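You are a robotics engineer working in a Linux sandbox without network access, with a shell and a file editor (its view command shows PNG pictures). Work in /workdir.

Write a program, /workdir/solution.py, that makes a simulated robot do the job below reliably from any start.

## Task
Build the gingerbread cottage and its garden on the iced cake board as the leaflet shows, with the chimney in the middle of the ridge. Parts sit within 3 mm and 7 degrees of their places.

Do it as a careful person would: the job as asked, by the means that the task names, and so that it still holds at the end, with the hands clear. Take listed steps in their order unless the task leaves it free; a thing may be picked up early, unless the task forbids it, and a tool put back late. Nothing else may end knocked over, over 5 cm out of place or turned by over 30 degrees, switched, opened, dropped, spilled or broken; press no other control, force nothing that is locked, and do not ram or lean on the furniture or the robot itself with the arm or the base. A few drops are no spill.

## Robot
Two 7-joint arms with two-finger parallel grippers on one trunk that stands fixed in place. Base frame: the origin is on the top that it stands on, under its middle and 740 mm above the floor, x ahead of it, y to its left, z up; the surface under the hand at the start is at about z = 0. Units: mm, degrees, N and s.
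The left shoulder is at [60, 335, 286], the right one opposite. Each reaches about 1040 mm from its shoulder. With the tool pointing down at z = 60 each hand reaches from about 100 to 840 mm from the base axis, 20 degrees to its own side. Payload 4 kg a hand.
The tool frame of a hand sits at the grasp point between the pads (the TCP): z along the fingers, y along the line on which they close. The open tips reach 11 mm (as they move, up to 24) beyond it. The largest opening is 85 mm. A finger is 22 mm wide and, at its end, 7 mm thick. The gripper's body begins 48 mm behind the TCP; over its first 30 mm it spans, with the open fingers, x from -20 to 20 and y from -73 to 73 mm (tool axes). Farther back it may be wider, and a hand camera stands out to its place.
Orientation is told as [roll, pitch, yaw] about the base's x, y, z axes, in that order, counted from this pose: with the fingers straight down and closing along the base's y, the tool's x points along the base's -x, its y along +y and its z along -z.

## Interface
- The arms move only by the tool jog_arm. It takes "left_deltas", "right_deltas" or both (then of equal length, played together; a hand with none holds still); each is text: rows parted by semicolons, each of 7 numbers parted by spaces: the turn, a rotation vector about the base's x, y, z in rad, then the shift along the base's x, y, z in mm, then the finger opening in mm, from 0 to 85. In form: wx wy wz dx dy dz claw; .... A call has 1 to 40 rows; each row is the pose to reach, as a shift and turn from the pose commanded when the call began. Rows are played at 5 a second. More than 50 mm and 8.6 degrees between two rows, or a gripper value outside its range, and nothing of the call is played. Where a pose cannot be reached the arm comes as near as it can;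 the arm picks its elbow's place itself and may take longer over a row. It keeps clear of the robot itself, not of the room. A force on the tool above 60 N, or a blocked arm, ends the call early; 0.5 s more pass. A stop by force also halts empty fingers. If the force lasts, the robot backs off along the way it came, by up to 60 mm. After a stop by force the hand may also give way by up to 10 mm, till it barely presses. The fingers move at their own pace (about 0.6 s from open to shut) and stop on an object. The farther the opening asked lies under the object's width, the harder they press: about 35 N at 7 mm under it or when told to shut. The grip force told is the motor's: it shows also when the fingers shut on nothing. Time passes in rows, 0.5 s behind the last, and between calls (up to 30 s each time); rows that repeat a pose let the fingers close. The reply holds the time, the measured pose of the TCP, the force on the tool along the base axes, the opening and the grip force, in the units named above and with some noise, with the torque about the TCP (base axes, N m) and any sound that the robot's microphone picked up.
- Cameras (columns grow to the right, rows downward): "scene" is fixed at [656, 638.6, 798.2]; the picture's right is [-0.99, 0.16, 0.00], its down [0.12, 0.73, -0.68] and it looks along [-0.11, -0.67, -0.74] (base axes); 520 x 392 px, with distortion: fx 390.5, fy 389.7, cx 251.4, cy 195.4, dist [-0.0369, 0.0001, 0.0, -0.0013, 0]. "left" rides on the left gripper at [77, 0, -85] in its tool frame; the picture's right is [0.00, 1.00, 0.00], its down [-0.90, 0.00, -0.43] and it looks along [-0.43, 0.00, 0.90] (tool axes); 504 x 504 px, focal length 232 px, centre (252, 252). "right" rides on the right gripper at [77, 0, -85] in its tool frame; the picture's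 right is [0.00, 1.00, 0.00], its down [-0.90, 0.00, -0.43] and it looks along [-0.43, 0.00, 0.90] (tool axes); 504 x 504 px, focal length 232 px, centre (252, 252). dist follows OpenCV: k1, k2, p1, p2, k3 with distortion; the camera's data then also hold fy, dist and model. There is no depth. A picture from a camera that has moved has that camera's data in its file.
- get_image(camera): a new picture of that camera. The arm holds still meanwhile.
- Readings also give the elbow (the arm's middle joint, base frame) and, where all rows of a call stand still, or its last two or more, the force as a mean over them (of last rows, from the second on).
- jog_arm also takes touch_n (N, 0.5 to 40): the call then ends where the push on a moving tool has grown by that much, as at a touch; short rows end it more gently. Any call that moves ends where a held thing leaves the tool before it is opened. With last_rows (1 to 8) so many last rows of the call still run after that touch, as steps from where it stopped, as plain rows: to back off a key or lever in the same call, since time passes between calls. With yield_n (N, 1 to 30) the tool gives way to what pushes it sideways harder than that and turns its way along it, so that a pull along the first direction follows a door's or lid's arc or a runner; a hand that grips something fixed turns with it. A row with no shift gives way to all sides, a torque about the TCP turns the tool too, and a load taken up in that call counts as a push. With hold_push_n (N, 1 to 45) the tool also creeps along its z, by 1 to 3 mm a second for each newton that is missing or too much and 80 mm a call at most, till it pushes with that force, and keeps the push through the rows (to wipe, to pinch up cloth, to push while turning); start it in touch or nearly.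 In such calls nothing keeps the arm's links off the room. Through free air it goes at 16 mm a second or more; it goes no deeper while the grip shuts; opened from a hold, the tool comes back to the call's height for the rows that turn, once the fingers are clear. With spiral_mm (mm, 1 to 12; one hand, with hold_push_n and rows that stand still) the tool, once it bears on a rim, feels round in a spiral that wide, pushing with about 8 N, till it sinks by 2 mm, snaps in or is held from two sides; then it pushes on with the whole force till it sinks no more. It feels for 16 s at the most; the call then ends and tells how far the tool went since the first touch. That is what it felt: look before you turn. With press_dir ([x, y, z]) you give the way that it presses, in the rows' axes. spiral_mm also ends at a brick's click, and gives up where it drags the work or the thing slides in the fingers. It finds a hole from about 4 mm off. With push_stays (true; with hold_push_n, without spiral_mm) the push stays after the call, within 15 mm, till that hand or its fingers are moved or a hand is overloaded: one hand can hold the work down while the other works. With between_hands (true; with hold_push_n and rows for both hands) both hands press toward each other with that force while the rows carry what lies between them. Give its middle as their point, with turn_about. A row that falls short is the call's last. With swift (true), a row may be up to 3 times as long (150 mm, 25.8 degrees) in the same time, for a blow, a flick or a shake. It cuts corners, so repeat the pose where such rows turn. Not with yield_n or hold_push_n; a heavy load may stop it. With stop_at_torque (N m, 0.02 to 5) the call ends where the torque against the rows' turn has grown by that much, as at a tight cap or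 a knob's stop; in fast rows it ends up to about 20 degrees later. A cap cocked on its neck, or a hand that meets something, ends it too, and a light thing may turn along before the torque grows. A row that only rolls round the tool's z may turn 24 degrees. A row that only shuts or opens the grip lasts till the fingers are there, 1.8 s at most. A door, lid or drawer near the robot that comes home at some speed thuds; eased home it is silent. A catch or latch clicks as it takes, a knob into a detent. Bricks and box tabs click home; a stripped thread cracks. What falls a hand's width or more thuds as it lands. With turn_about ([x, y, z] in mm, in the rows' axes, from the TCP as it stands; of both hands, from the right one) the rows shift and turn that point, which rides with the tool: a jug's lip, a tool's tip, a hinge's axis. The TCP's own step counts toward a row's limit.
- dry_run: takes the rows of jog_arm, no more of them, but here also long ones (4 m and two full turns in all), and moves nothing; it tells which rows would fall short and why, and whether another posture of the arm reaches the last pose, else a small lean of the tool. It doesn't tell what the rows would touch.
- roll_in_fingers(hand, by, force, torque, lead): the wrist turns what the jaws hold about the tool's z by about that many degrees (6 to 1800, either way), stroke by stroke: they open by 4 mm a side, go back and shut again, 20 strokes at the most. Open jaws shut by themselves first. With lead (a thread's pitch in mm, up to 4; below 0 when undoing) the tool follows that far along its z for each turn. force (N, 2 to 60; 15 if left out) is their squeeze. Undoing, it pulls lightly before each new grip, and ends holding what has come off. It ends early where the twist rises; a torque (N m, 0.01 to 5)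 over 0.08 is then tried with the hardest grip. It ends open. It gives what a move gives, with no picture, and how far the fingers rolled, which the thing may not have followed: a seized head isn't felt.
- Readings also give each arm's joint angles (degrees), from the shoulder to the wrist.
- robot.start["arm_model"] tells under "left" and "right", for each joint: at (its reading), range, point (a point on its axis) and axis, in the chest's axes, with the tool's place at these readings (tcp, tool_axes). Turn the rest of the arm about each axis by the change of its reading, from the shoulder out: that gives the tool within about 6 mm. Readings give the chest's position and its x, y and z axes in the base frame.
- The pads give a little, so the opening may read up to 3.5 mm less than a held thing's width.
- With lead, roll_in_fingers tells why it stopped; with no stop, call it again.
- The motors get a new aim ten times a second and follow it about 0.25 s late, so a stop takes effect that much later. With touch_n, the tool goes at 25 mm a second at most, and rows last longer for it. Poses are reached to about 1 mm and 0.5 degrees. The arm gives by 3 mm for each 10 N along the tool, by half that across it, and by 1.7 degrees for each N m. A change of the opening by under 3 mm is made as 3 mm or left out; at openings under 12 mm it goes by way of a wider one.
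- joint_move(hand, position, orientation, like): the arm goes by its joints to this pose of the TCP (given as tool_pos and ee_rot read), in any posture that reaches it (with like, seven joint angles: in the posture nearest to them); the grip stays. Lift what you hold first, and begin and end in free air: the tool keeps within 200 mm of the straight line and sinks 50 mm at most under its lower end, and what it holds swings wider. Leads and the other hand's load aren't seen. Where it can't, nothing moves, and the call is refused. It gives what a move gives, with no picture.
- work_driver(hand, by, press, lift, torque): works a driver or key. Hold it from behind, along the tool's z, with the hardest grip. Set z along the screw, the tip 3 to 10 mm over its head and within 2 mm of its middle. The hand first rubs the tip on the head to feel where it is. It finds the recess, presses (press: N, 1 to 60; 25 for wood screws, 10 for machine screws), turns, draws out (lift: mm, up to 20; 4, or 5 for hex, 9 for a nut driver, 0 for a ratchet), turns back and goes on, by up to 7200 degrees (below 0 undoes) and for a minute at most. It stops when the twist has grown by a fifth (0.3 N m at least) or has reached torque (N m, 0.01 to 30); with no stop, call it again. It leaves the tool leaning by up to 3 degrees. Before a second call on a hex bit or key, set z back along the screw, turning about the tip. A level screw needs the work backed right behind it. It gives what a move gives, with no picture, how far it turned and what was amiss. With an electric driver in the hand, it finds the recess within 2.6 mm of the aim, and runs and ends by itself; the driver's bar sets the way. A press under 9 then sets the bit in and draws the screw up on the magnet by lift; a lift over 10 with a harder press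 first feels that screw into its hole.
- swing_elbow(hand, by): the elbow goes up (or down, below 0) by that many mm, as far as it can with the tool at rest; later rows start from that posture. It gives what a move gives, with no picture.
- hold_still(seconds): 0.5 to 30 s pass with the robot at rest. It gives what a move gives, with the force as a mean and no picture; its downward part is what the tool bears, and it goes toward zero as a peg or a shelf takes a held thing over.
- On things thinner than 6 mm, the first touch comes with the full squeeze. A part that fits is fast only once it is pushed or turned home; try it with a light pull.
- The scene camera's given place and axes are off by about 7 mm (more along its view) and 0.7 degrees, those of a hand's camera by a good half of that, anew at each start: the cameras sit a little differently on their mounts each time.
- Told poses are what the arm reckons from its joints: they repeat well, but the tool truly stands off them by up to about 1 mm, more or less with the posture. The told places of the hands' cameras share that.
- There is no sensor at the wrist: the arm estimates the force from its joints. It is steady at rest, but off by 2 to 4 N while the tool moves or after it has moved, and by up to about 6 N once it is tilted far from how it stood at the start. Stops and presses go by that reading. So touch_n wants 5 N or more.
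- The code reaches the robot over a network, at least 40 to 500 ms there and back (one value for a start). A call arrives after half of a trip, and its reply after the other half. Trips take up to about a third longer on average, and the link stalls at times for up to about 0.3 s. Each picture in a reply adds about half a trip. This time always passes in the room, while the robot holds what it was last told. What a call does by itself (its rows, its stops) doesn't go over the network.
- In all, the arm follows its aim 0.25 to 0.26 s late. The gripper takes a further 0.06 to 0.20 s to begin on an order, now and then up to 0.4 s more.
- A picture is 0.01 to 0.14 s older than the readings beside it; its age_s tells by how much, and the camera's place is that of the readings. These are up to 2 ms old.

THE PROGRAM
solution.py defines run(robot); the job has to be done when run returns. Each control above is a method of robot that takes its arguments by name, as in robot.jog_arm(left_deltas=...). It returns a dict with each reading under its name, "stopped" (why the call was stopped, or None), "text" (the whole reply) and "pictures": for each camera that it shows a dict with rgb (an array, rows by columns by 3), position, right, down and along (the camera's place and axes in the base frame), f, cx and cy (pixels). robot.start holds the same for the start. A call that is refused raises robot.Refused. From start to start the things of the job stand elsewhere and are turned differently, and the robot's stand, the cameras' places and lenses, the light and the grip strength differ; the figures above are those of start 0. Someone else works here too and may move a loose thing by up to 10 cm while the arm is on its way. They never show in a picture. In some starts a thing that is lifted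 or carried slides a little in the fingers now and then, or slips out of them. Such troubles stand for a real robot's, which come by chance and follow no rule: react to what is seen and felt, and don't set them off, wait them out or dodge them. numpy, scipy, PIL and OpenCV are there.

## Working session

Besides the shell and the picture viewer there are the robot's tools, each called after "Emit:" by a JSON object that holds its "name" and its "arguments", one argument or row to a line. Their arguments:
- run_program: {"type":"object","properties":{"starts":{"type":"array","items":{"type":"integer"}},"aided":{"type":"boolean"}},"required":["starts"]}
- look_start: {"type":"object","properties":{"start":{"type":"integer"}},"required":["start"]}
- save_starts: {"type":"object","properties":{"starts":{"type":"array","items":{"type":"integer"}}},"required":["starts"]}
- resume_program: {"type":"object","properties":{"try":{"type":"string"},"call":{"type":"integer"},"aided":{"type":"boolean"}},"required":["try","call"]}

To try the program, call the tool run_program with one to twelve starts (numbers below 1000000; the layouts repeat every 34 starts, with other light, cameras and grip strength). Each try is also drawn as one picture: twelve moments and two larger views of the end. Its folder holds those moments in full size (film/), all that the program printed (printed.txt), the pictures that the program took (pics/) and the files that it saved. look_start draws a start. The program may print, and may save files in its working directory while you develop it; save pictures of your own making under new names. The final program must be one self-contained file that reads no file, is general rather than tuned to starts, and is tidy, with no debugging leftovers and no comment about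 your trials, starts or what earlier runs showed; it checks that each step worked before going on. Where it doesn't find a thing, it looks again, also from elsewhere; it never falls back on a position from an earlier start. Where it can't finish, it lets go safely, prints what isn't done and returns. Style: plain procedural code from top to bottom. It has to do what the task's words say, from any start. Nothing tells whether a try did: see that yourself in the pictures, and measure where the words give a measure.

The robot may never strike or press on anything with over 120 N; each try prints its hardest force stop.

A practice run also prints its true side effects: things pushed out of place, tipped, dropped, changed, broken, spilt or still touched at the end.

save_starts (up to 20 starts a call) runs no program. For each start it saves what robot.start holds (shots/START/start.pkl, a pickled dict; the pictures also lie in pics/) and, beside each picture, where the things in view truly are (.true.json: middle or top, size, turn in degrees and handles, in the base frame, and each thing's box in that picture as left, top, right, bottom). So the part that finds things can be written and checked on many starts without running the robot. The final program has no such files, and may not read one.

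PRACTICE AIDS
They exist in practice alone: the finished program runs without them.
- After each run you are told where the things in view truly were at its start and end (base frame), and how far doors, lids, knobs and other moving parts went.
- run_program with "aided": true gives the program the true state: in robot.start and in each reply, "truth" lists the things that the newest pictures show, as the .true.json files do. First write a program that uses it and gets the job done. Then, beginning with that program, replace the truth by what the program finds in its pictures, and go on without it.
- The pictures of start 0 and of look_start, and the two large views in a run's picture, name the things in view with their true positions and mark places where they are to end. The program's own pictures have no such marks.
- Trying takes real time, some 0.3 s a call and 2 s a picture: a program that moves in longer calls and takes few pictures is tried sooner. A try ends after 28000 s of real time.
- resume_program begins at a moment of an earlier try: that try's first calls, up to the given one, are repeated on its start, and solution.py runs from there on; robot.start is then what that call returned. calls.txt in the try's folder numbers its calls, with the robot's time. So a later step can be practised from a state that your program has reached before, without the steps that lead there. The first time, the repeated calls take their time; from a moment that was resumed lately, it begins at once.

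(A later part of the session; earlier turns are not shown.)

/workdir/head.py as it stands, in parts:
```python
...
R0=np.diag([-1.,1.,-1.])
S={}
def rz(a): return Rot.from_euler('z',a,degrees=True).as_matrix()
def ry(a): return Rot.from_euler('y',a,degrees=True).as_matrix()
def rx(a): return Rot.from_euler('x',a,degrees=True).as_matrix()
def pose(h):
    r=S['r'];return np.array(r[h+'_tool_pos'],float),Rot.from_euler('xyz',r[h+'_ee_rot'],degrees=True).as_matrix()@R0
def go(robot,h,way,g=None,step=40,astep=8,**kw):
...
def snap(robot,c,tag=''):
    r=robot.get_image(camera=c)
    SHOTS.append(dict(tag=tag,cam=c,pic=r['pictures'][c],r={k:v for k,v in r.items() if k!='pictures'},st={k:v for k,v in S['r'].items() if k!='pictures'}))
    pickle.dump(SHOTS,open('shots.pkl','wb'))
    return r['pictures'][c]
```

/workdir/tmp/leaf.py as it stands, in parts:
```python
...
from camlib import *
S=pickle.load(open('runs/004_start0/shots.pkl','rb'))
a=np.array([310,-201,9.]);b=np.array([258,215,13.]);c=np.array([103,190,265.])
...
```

View /workdir/tmp/l0.png

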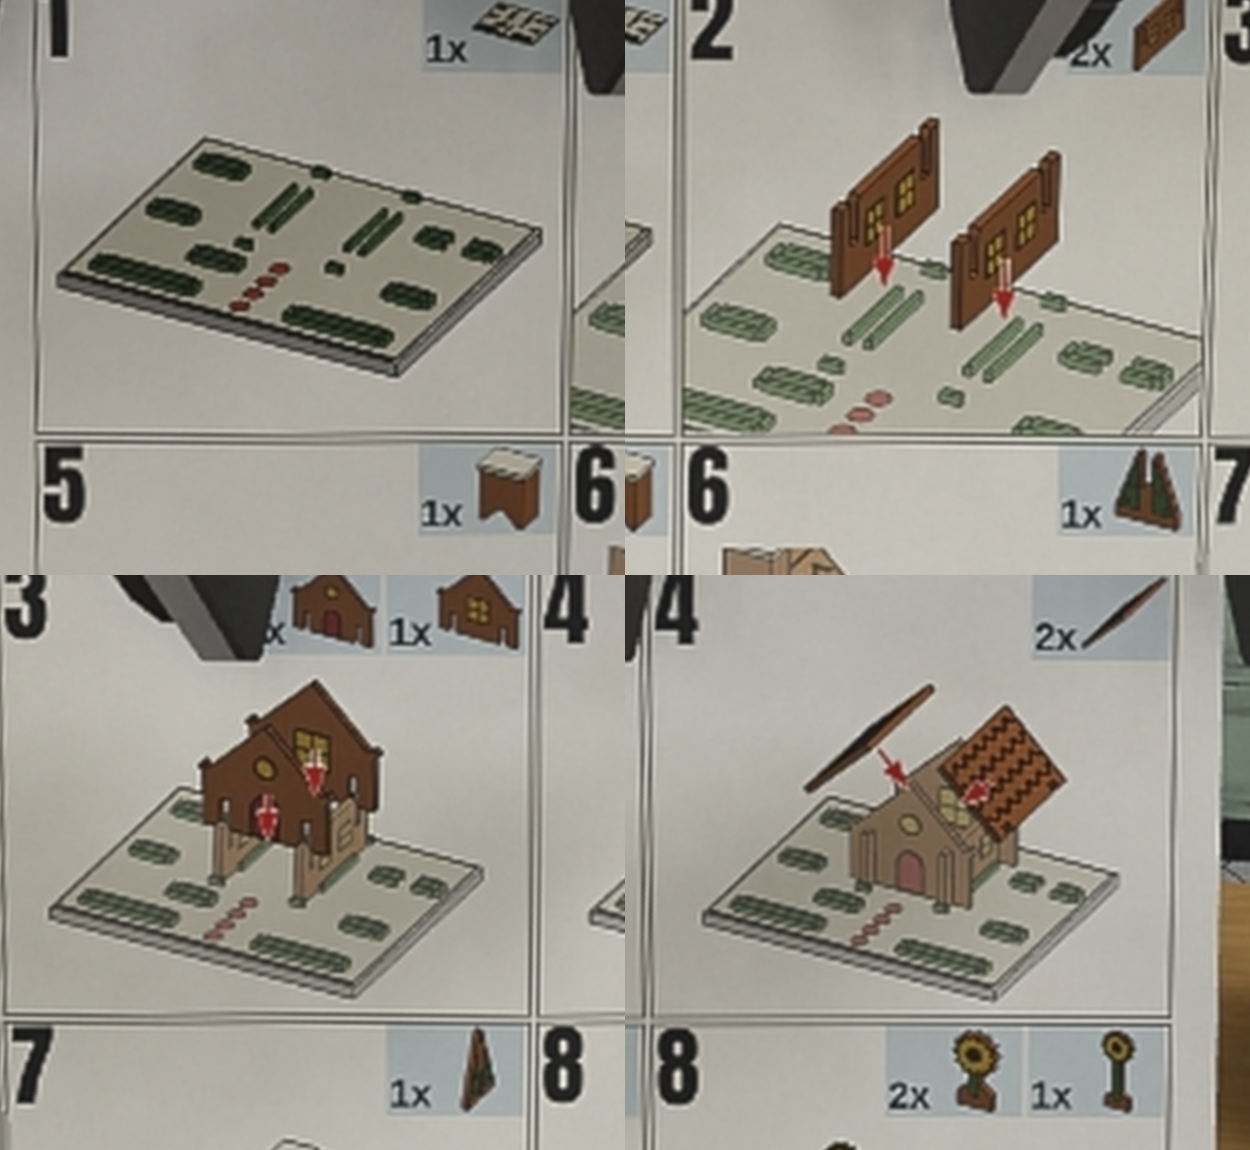

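View /workdir/tmp/l1.png

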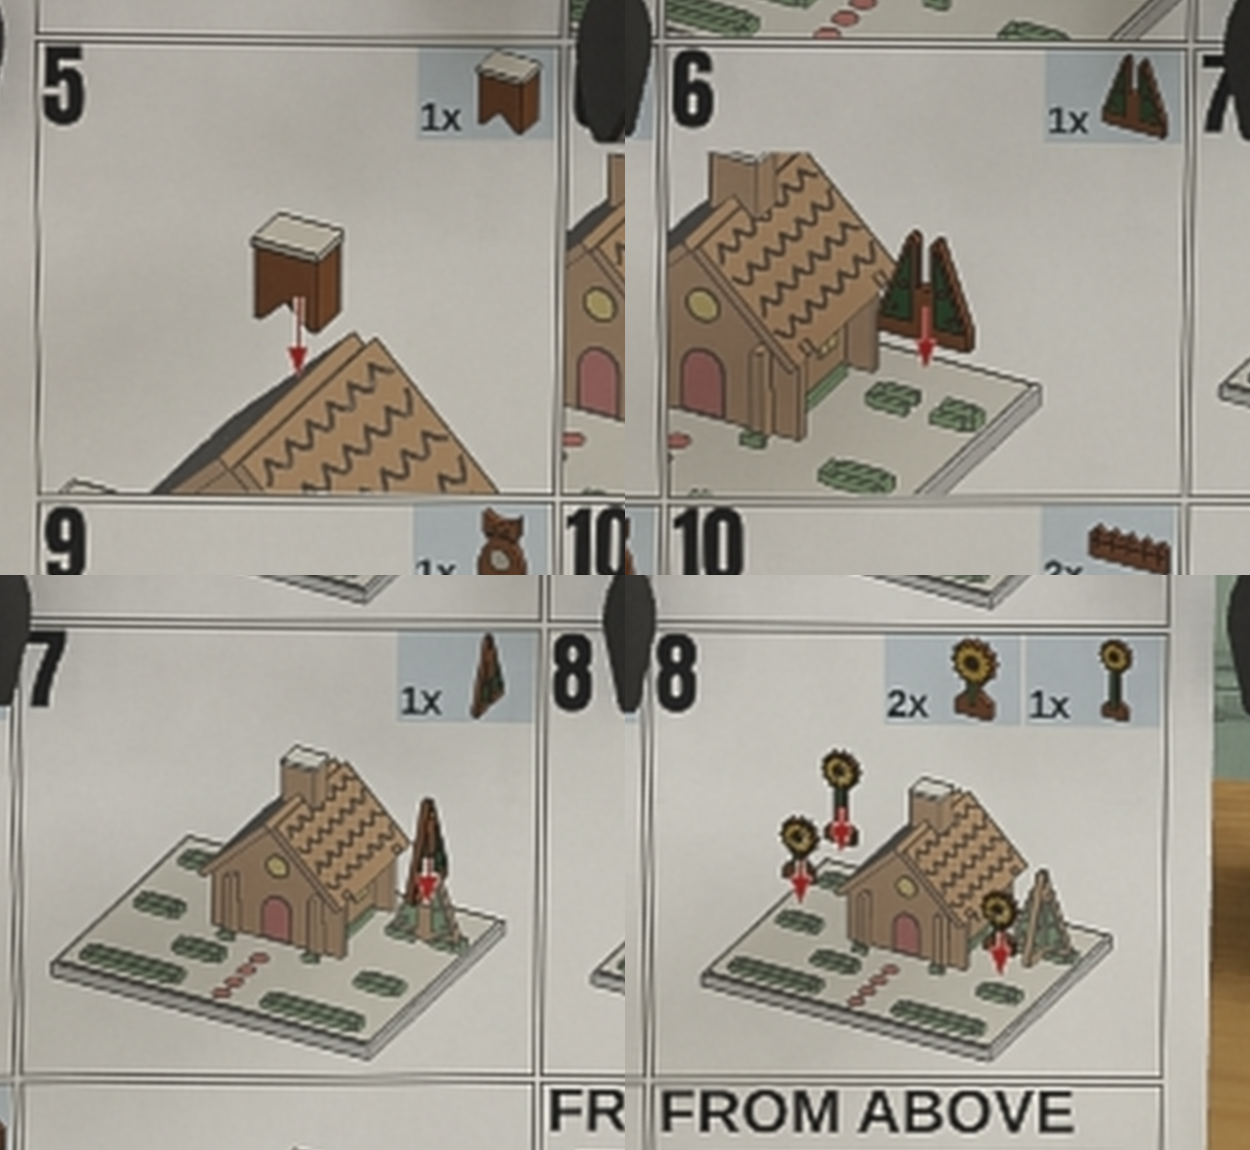

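View /workdir/tmp/l2.png

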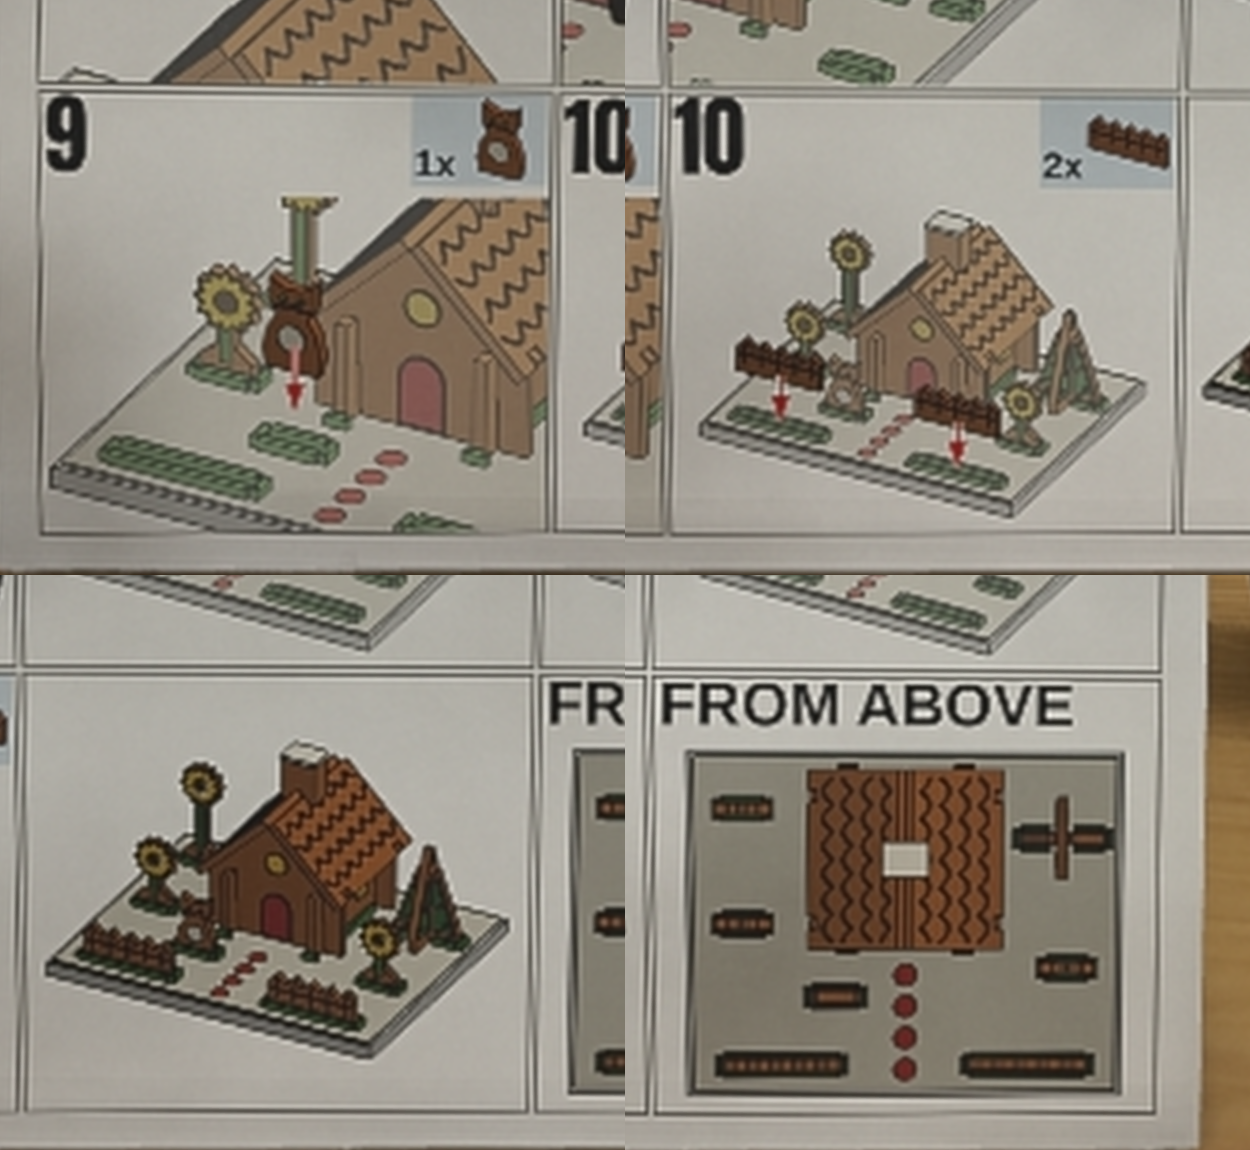

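```bash
cd /workdir; cat head.py > solution.py; cat >> solution.py <<'E'
def run(robot):
    S['r']=robot.start
    p,Q=pose('right');go(robot,'right',[([400,-480,380],Q)])
    def look(h,t,yaw,pitch,d,tag,zmin=0):
        Q=rz(yaw)@ry(pitch)@R0
        al=Q@np.array([-.43,0,.9])
        cam=np.array(t,float)-al*d
        tcp=cam-Q@np.array([77,0,-85.])
        p,Q0=pose(h)
        if np.linalg.norm(Q-Q0)>0.8:
            y0=S['r'][h+'_ee_rot'][2]
            go(robot,h,[(np.r_[p[:2],260],Q0),((np.r_[p[:2],260]+np.r_[tcp[:2],260])/2,rz((y0+yaw)/2)@R0),(np.r_[tcp[:2],260],Q)])
        go(robot,h,[(tcp,Q)],g=85)
        print(tag,tcp.round(),pose(h)[0],S['r'][h+'_joint angles'])
        snap(robot,h,tag)
    h='left'
    look(h,[546,35,21],0,25.5,330,'board')
    for x in (480,600):
        for y in (-40,110):
            look(h,[x,y,21],0,25.5,170,'board')
    look(h,[546,35,21],0,0,300,'board')
    look(h,[546,35,21],90,0,300,'board')
    look(h,[546,35,21],179,0,300,'board')
    look(h,[546,35,21],179,25.5,330,'board')
    look(h,[400,285,60],179,0,230,'L')
    look(h,[500,285,40],179,0,220,'L')
    look(h,[600,300,30],179,0,200,'L')
    look(h,[566,300,50],179,-20,180,'L')
    look(h,[502,285,50],179,-10,190,'L')
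    look(h,[500,285,40],90,0,240,'L')
    look(h,[420,285,60],0,0,230,'L')
    look(h,[500,285,40],0,0,240,'L')
    look(h,[620,300,30],0,0,220,'L')
    go(robot,'left',[([400,300,300],R0),([400,480,380],R0)])
    h='right'
    look(h,[420,-205,60],0,0,230,'R')
    look(h,[600,-240,40],0,0,230,'R')
    look(h,[500,-205,40],-90,0,240,'R')
    look(h,[400,-205,60],-179,0,230,'R')
    look(h,[500,-205,40],-179,0,220,'R')
    look(h,[600,-240,40],-179,-10,200,'R')
E
```

```text
(no output)
```

Emit:
{"name": "run_program", "arguments": {
  "starts": [0]
}}

```text
start 0: the program ran to its end; ended at 83 s after 56 calls; force stops 0; side effects: none; picture: runs/005_start0/film.png
truly, at the start (base frame, mm): iced cake board middle [546.0, 35.0, 20.0], turned -93.0 degrees; gingerbread side wall middle [509.0, -204.0, 38.0], turned 91.0 degrees; gingerbread side wall middle [502.0, 286.0, 38.0], turned 91.0 degrees; gingerbread door gable middle [379.0, -206.0, 66.0], turned 91.0 degrees; gingerbread window gable middle [372.0, 284.0, 66.0], turned 91.0 degrees; gingerbread roof slab middle [444.0, -205.0, 53.0], turned 91.0 degrees; gingerbread roof slab middle [437.0, 285.0, 53.0], turned 91.0 degrees; gingerbread lower tree half middle [568.0, 257.0, 42.0], turned 91.0 degrees; gingerbread upper tree half middle [566.0, 352.0, 52.0], turned 91.0 degrees; gingerbread tall sunflower middle [576.0, -303.0, 56.0], turned 91.0 degrees; gingerbread short sunflower middle [575.0, -233.0, 41.0], turned 91.0 degrees; gingerbread short sunflower middle [574.0, -163.0, 41.0], turned 91.0 degrees; gingerbread cat middle [640.0, -277.0, 36.0], turned 91.0 degrees; gingerbread fence middle [639.0, -182.0, 25.0], turned 91.0 degrees; gingerbread fence middle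 [633.0, 268.0, 25.0], turned 91.0 degrees; gingerbread chimney middle [674.0, 322.0, 29.0], turned -75.0 degrees
truly, at the end (base frame, mm): iced cake board middle [488.0, 42.0, 20.0], turned -93.0 degrees; gingerbread side wall middle [509.0, -204.0, 38.0], turned 91.0 degrees; gingerbread side wall middle [502.0, 286.0, 38.0], turned 91.0 degrees; gingerbread door gable middle [379.0, -206.0, 66.0], turned 91.0 degrees; gingerbread window gable middle [372.0, 284.0, 66.0], turned 91.0 degrees; gingerbread roof slab middle [444.0, -205.0, 53.0], turned 91.0 degrees; gingerbread roof slab middle [437.0, 285.0, 53.0], turned 91.0 degrees; gingerbread lower tree half middle [568.0, 257.0, 42.0], turned 91.0 degrees; gingerbread upper tree half middle [566.0, 352.0, 52.0], turned 91.0 degrees; gingerbread tall sunflower middle [576.0, -303.0, 56.0], turned 91.0 degrees; gingerbread short sunflower middle [575.0, -233.0, 41.0], turned 91.0 degrees; gingerbread short sunflower middle [574.0, -163.0, 41.0], turned 91.0 degrees; gingerbread cat middle [640.0, -277.0, 36.0], turned 91.0 degrees; gingerbread fence middle [639.0, -182.0, 25.0], turned 91.0 degrees; gingerbread fence middle [633.0, 268.0, 25.0], turned 91.0 degrees; gingerbread chimney middle [674.0, 322.0, 29.0], turned -75.0 degrees
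board [579.  35. 240.] [559.7  49.3 251.6] [20.3, 61.4, -25.1, 21.8, 10.1, 117.3, 146.7]
board [513. -40.  81.] [513.8 -39.   81.6] [25.4, 70.1, -25.9, 36.7, 8.6, 96.1, 140.1]
board [513. 110.  81.] [511.6 108.1  79.7] [9.3, 60.0, -26.6, 62.1, 11.3, 84.6, 148.5]
board [633. -40.  81.] [586.7  16.9  80.6] [24.9, 83.8, -24.2, 2.3, 11.8, 117.0, 150.7]
board [633. 110.  81.] [614.7  80.2  79.9] [18.9, 83.2, -31.5, 4.4, 21.0, 116.5, 156.1]
board [494.  35. 206.] [494.   35.2 206.3] [14.7, 38.6, -35.4, 77.7, 22.9, 70.8, 128.3]
board [546. -17. 206.] [547.  -16.7 206.5] [28.8, 44.8, -14.5, 59.4, 10.4, 76.8, 48.4]
board [598.  34. 206.] [598.5  34.  206.5] [30.2, 46.4, 3.6, 54.6, -2.7, 79.0, -25.9]
board [513.  36. 240.] [512.6  36.  240.1] [51.9, 22.4, 13.5, 97.5, 16.2, 41.9, -49.7]
L [422. 285. 182.] [421.7 283.8 182.1] [14.9, 16.4, 9.8, 112.7, -3.5, 51.0, -2.2]
L [518. 285. 153.] [517.8 284.7 153. ] [13.2, 29.8, 11.0, 97.4, -6.4, 53.4, 0.9]
L [609. 300. 125.] [609.8 300.6 125.4] [8.4, 42.3, 10.0, 79.2, -8.0, 59.4, 4.2]
L [593. 300. 122.] [592.9 298.7 121.5] [6.9, 55.1, 9.8, 56.3, -7.6, 88.9, 2.7]
L [522. 285. 134.] [520.4 284.5 133.8] [10.7, 37.9, 9.5, 87.2, -6.9, 65.5, 1.7]
L [500. 259. 171.] [499.3 259.  170.4] [2.9, 27.2, -8.7, 98.3, 4.7, 55.0, 77.0]
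L [398. 285. 182.] [397.  285.4 181.8] [-13.1, 16.0, -25.5, 115.5, 9.2, 50.8, 162.5]
L [474. 285. 171.] [473.2 285.6 171.9] [-9.8, 25.1, -21.6, 103.7, 11.0, 53.3, 163.3]
L [602. 300. 143.] [602.7 300.1 142.1] [-8.1, 42.1, -19.8, 78.9, 14.7, 61.8, 165.9]
R [ 398. -205.  182.] [ 397.4 -205.1  182.3] [-27.1, 32.5, -68.6, 111.7, 35.2, 60.4, 122.8]
R [ 578. -240.  162.] [ 578.1 -241.   161.9] [-19.8, 49.9, -58.3, 81.1, 43.0, 72.5, 138.0]
R [ 500. -179.  171.] [ 499.8 -178.5  171.3] [-6.5, 35.0, -39.8, 93.6, 24.6, 60.5, 49.7]
R [ 422. -205.  182.] [ 421.7 -204.9  182.1] [1.0, 21.0, -23.7, 108.1, 10.5, 53.5, -29.0]
R [ 518. -205.  153.] [ 517.7 -204.4  152.9] [1.7, 33.1, -20.6, 93.9, 13.5, 55.3, -25.7]
R [ 625. -240.  132.] [ 624.5 -239.4  131.9] [0.6, 53.4, -18.2, 57.8, 12.4, 80.6, -15.1]
```

```bash
cd /workdir; cat > show.py <<'E'
import pickle,cv2,numpy as np,sys
def montage(ims,cols,out,k=1):
    ims=[cv2.resize(i,None,fx=k,fy=k,interpolation=cv2.INTER_CUBIC) if k!=1 else i for i in ims]
    H=max(i.shape[0] for i in ims);W=max(i.shape[1] for i in ims)
    ims=[np.pad(i,((0,H-i.shape[0]),(0,W-i.shape[1]),(0,0))) for i in ims]
    while len(ims)%cols: ims.append(np.zeros_like(ims[0]))
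    cv2.imwrite(out,np.vstack([np.hstack(ims[r:r+cols]) for r in range(0,len(ims),cols)])[...,::-1])
if __name__=='__main__':
    S=pickle.load(open(sys.argv[1]+'/shots.pkl','rb'))
    idx=eval(sys.argv[2]);k=float(sys.argv[3]);cols=int(sys.argv[4])
    ims=[]
    for i in idx:
        im=S[i]['pic']['rgb'][:400].copy()
        cv2.putText(im,f"{i} {S[i]['tag']}",(2,10),0,0.35,(255,0,255),1);ims.append(im)
    montage(ims,cols,sys.argv[5] if len(sys.argv)>5 else 'tmp/a.png',k)
E
python3 show.py runs/005_start0 "[0,1,2,5,6,8]" 1.5 2 tmp/a.png;python3 show.py runs/005_start0 "[9,10,11,12,13,14]" 1.6 2 tmp/b.png
```

```text
(no output)
```

View /workdir/tmp/a.png

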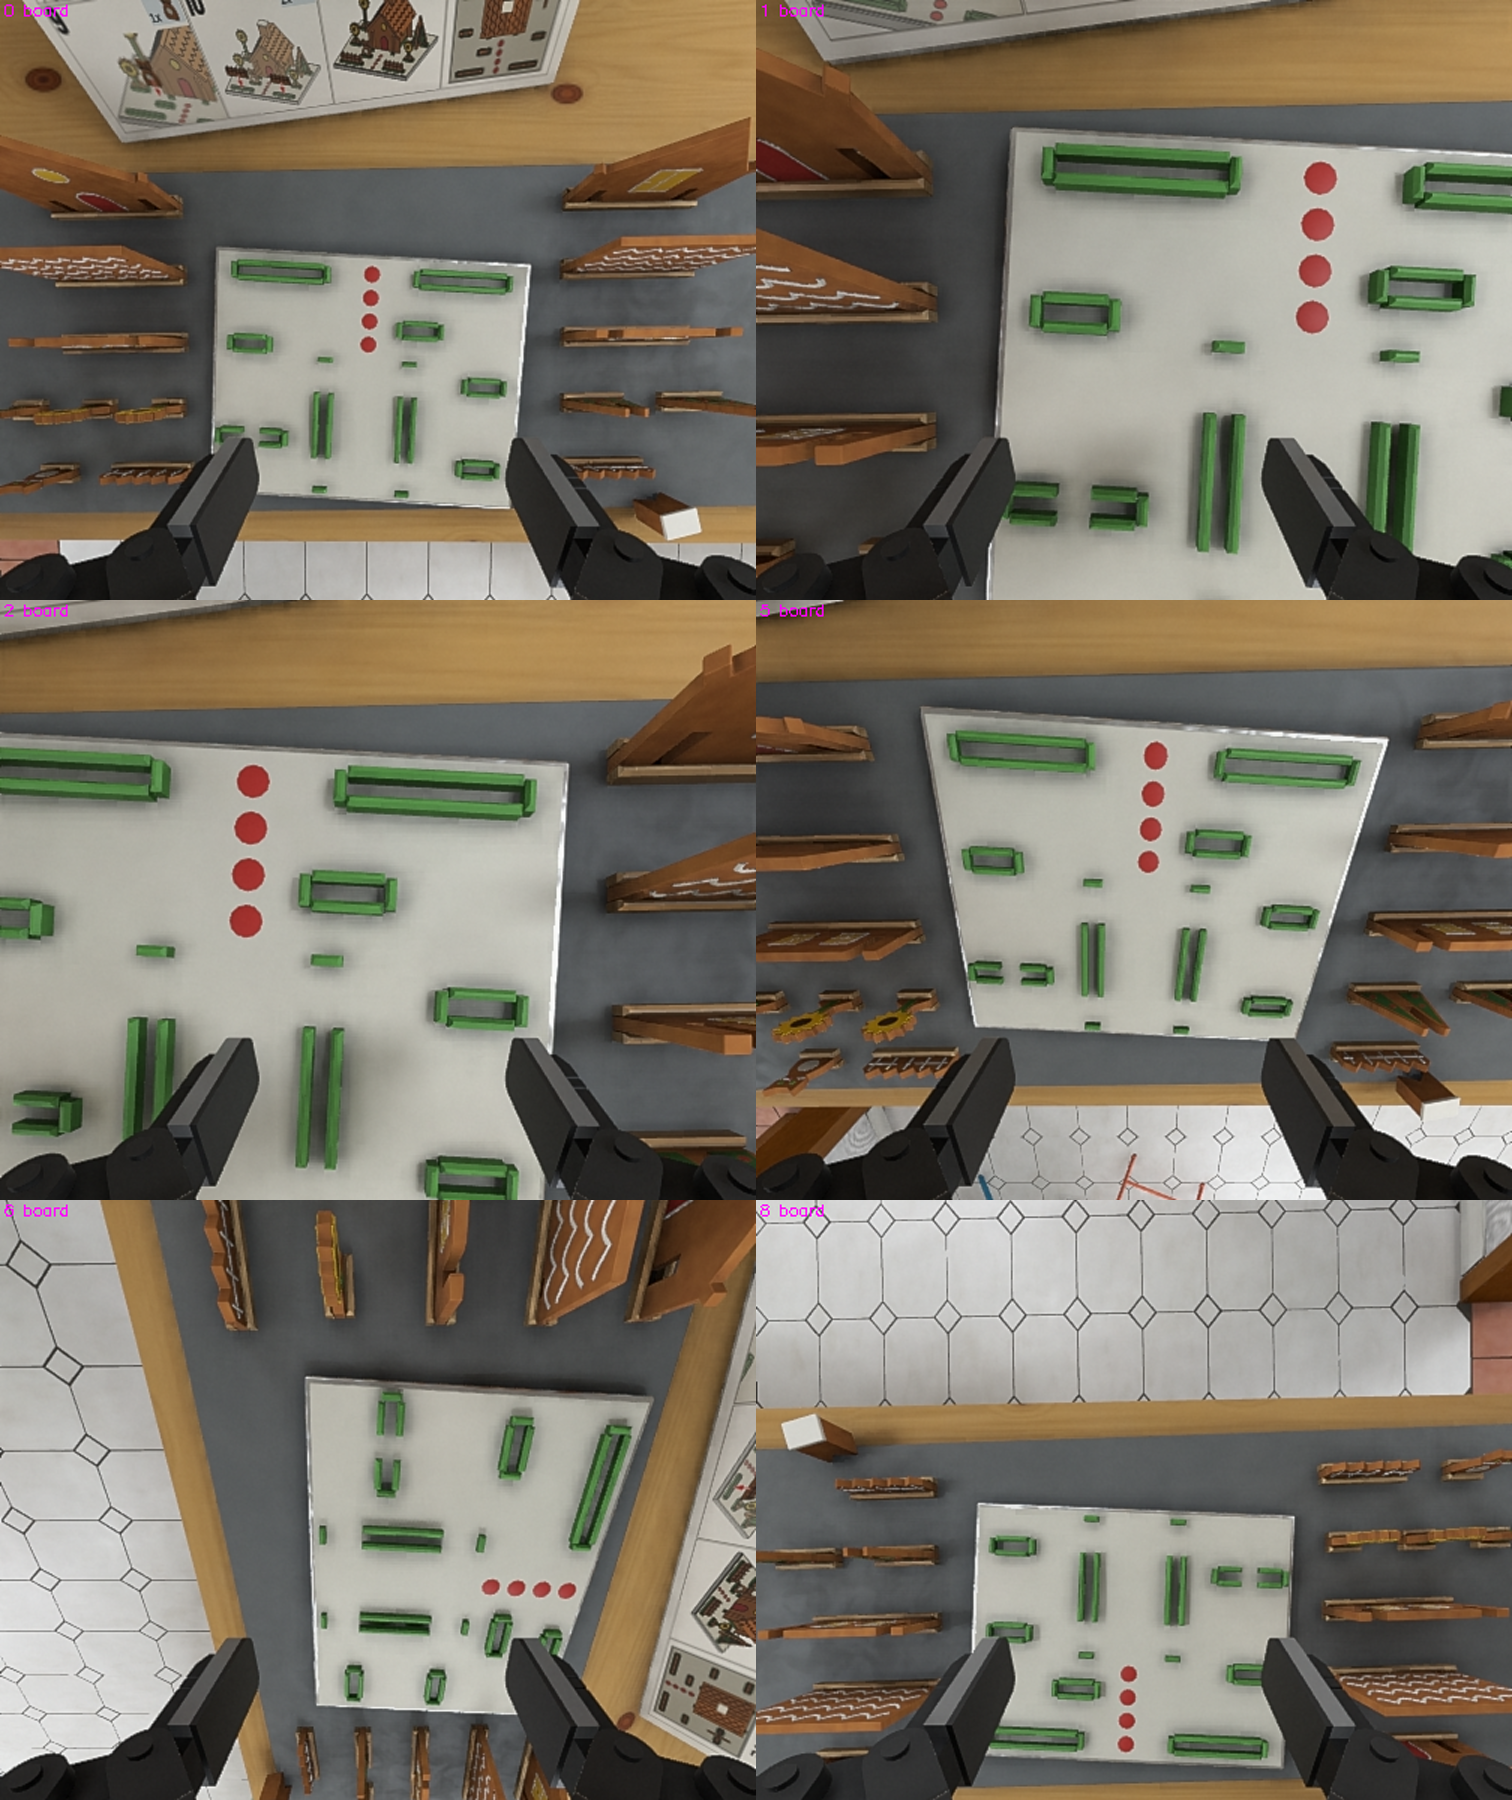

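View /workdir/tmp/b.png

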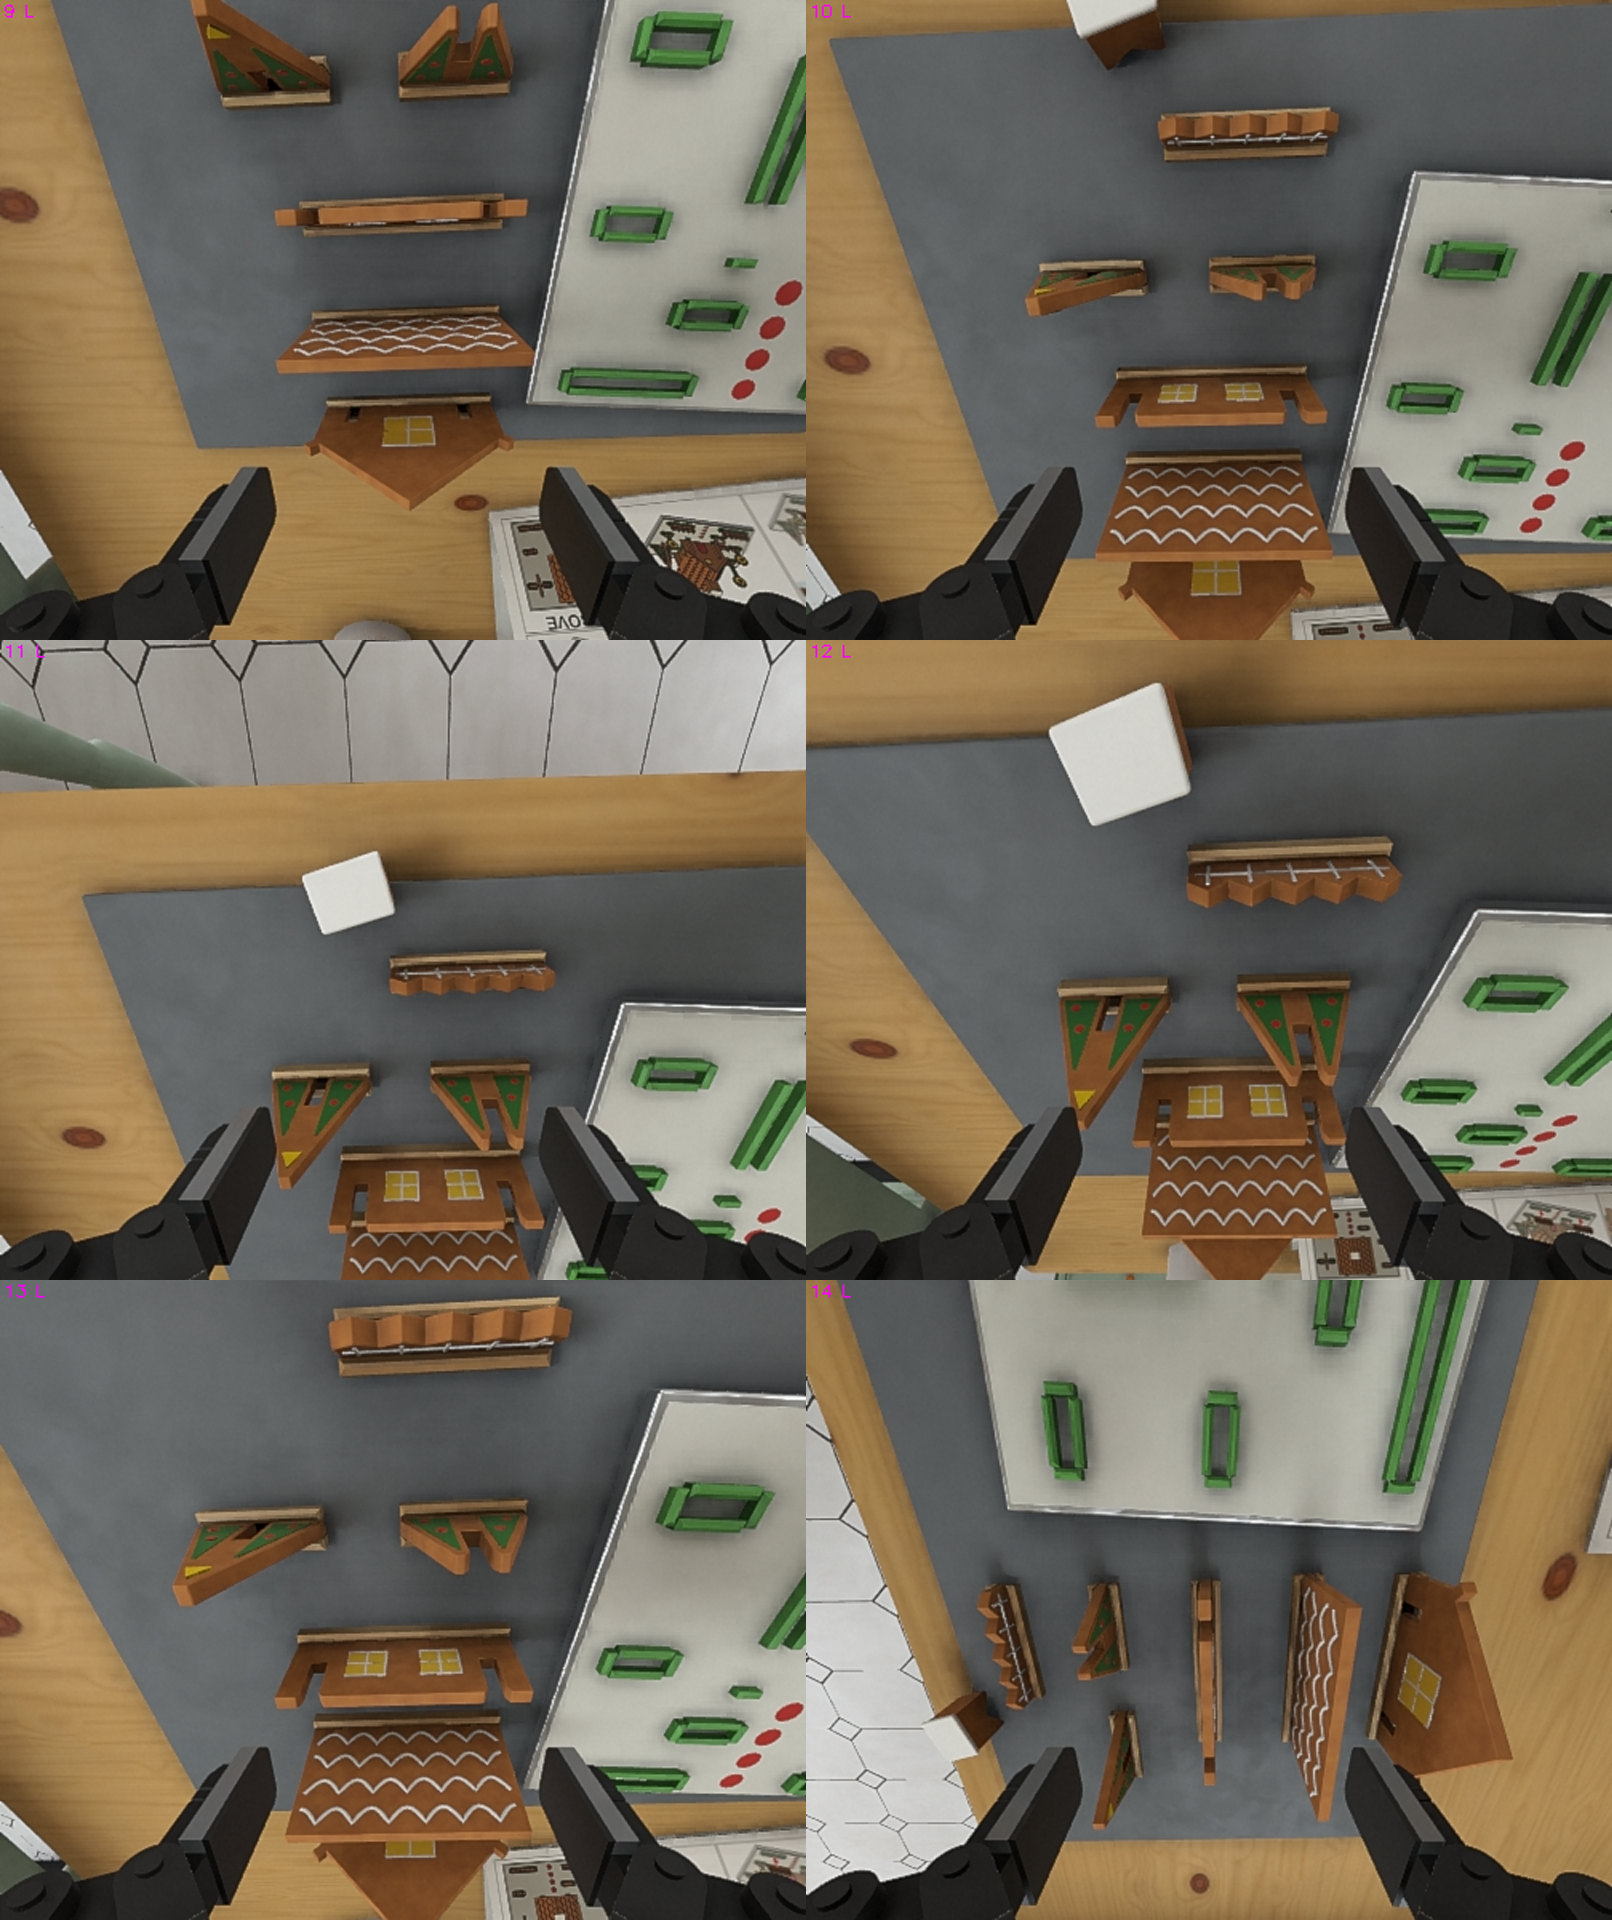

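```bash
cd /workdir; python3 show.py runs/005_start0 "[15,16,18,19,22,23]" 1.6 2 tmp/b.png; cat runs/005_start0/calls.txt | head -12 | cut -c1-200
```

```text
1 3.0 s jog_arm
2 5.4 s jog_arm
3 5.7 s get_image
4 8.2 s jog_arm
5 8.5 s get_image
6 10.8 s jog_arm
7 11.1 s get_image
8 13.6 s jog_arm
9 13.8 s get_image
10 16.6 s jog_arm
11 16.9 s get_image
12 19.5 s jog_arm
```

View /workdir/tmp/b.png

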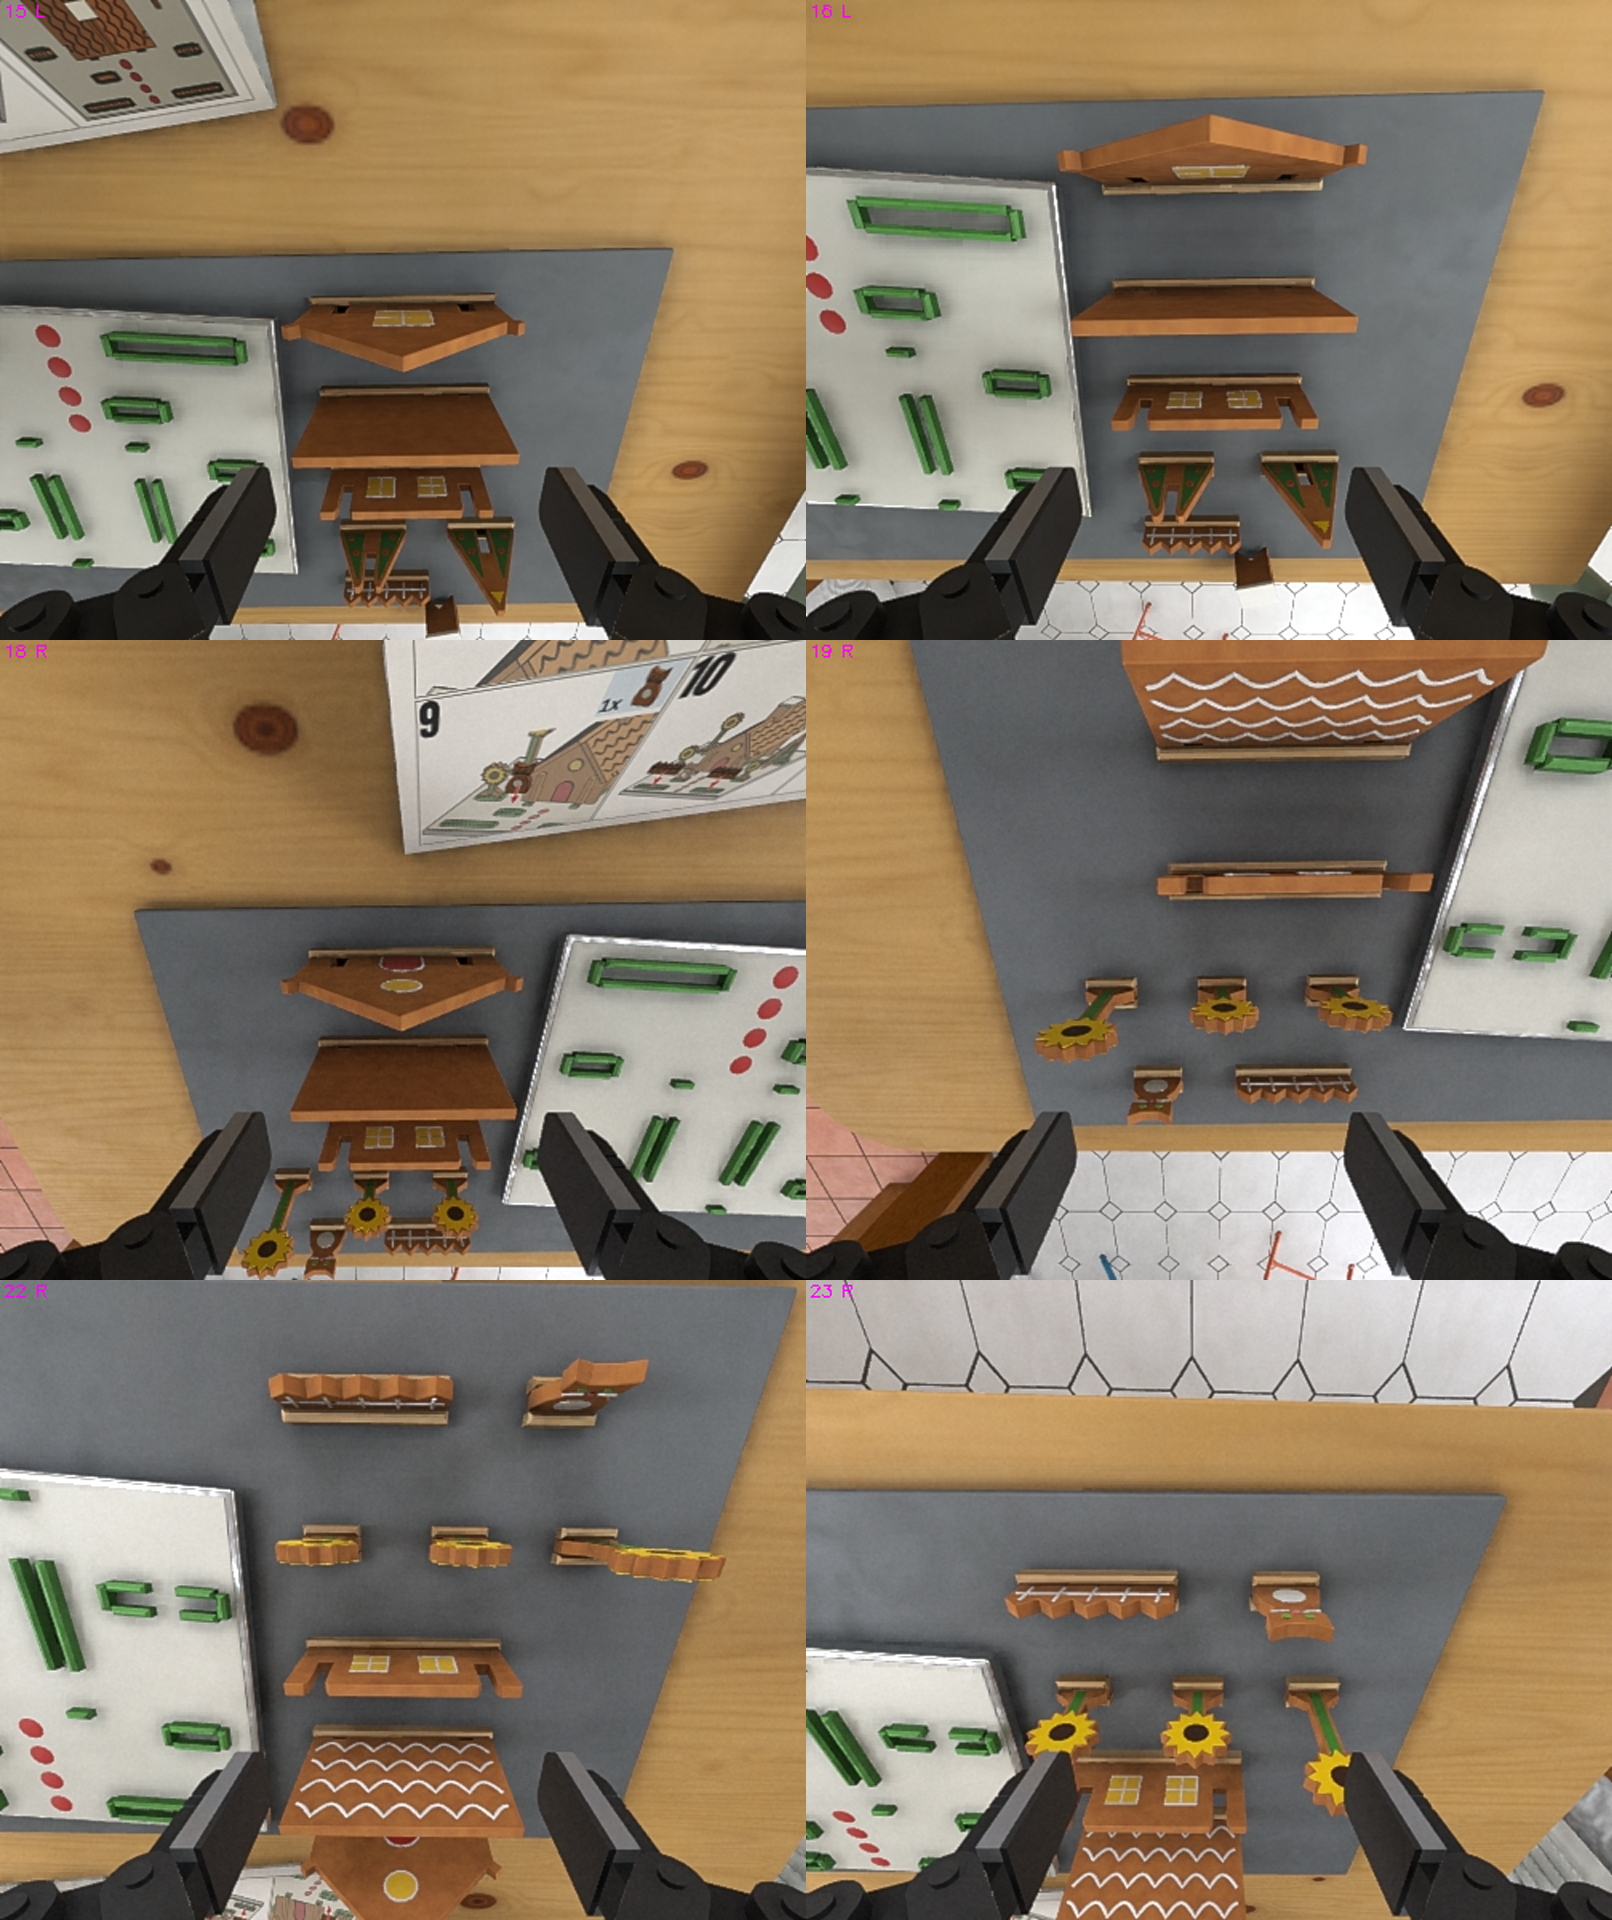

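```bash
cd /workdir; cat head.py > solution.py; cat >> solution.py <<'E'
RACK={'wallR':(130,-245,58),'wallL':(130,245,58),'door':(0,-245,114),'window':(0,245,114),'roofR':(65,-245,88),'roofL':(65,245,88),'lower':(195,215,66),'upper':(195,310,86),'tall':(195,-345,93),'shortA':(195,-275,64),'shortB':(195,-205,64),'cat':(260,-320,53),'fenceR':(260,-225,32),'fenceL':(260,225,32)}
def run(robot):
    S['r']=robot.start
    o=np.array([371.,35,0])
    def present(h,n):
        v='right' if h=='left' else 'left';sg=1 if h=='left' else -1
        u,w,H=RACK[n];p=o+[u,w,9+H-16+24]
        Q=rz(90*sg)@R0
        go(robot,h,[(np.r_[p[:2],260],Q),(p+[0,0,40],Q)],g=26);snap(robot,h,n+' above')
        go(robot,h,[(p,Q)],step=15);go(robot,h,[(p,Q)])
        go(robot,h,[(p,Q)],g=0);print(n,S['r'][h+'_finger_gap'],S['r'][h+'_grasp_force'],S['r'][h+'_force'])
        snap(robot,h,n+' grip')
        go(robot,h,[(p+[0,0,30],Q),(np.r_[p[:2],300],Q),([480,sg*60,300],rz(179*sg)@R0)])
        print(n,S['r'][h+'_finger_gap'],S['r'][h+'_grasp_force'],S['r'][h+'_force'])
        snap(robot,h,n+' held');snap(robot,v,n+' face')
        go(robot,h,[(np.r_[p[:2],300],Q),(p+[0,0,30],Q)]);go(robot,h,[(p+[0,0,15],Q)]);go(robot,h,[(p,Q)],step=5)
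        go(robot,h,[(p,Q)],g=26);go(robot,h,[(np.r_[p[:2],260],Q)])
    def viewer(v):
        sg=-1 if v=='right' else 1
        Q=rx(-sg*65)@rz(sg*90)@R0
        cam=np.array([480,sg*100,275]);tcp=cam-Q@np.array([77,0,-85.])
        go(robot,v,[([450,sg*300,330],rz(sg*90)@R0),(tcp+[0,sg*80,0],Q),(tcp,Q)],g=85);print(S['r']['text'],tcp)
    go(robot,'left',[([450,300,330],R0)])
    viewer('right')
    for n in ['wallL','window','roofL','lower','upper','fenceL']: present('left',n)
    p,Q=pose('right');go(robot,'right',[(p+[0,-100,0],Q),([450,-300,330],rz(-90)@R0)])
    viewer('left')
    for n in ['door','tall','shortA','cat']: present('right',n)
E
python3 - <<'E'
exec(open('/workdir/head.py').read())
for sg in (-1,1):
    Q=rx(-sg*65)@rz(sg*90)@R0
    print(Q.round(2),Q@np.array([-.43,0,.9]),np.array([480,sg*100,275])-Q@np.array([77,0,-85.]))
E
```

```text
[[-0.    1.    0.  ]
 [ 0.42  0.    0.91]
 [ 0.91  0.   -0.42]] [ 9.54791801e-17  6.33951156e-01 -7.70068784e-01] [480.         -55.50544426 169.29174815]
[[-0.   -1.    0.  ]
 [-0.42  0.   -0.91]
 [ 0.91 -0.   -0.42]] [ 9.54791801e-17 -6.33951156e-01 -7.70068784e-01] [480.          55.50544426 169.29174815]
```

```bash
cd /workdir; python3 - <<'E'
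s=open('solution.py').read()
s=s.replace("([480,sg*60,300],rz(179*sg)@R0)])","([480,sg*200,310],rz(179*sg)@R0),([480,sg*70,310],rz(179*sg)@R0)])")
s=s.replace("go(robot,h,[(np.r_[p[:2],300],Q),(p+[0,0,30],Q)])","go(robot,h,[([480,sg*200,310],rz(179*sg)@R0),(np.r_[p[:2],300],Q),(p+[0,0,30],Q)])")
s=s.replace("rx(-sg*65)","rx(-sg*90)").replace("[480,sg*100,275]","[480,sg*70,275]")
open('solution.py','w').write(s)
E
```

```text
(no output)
```

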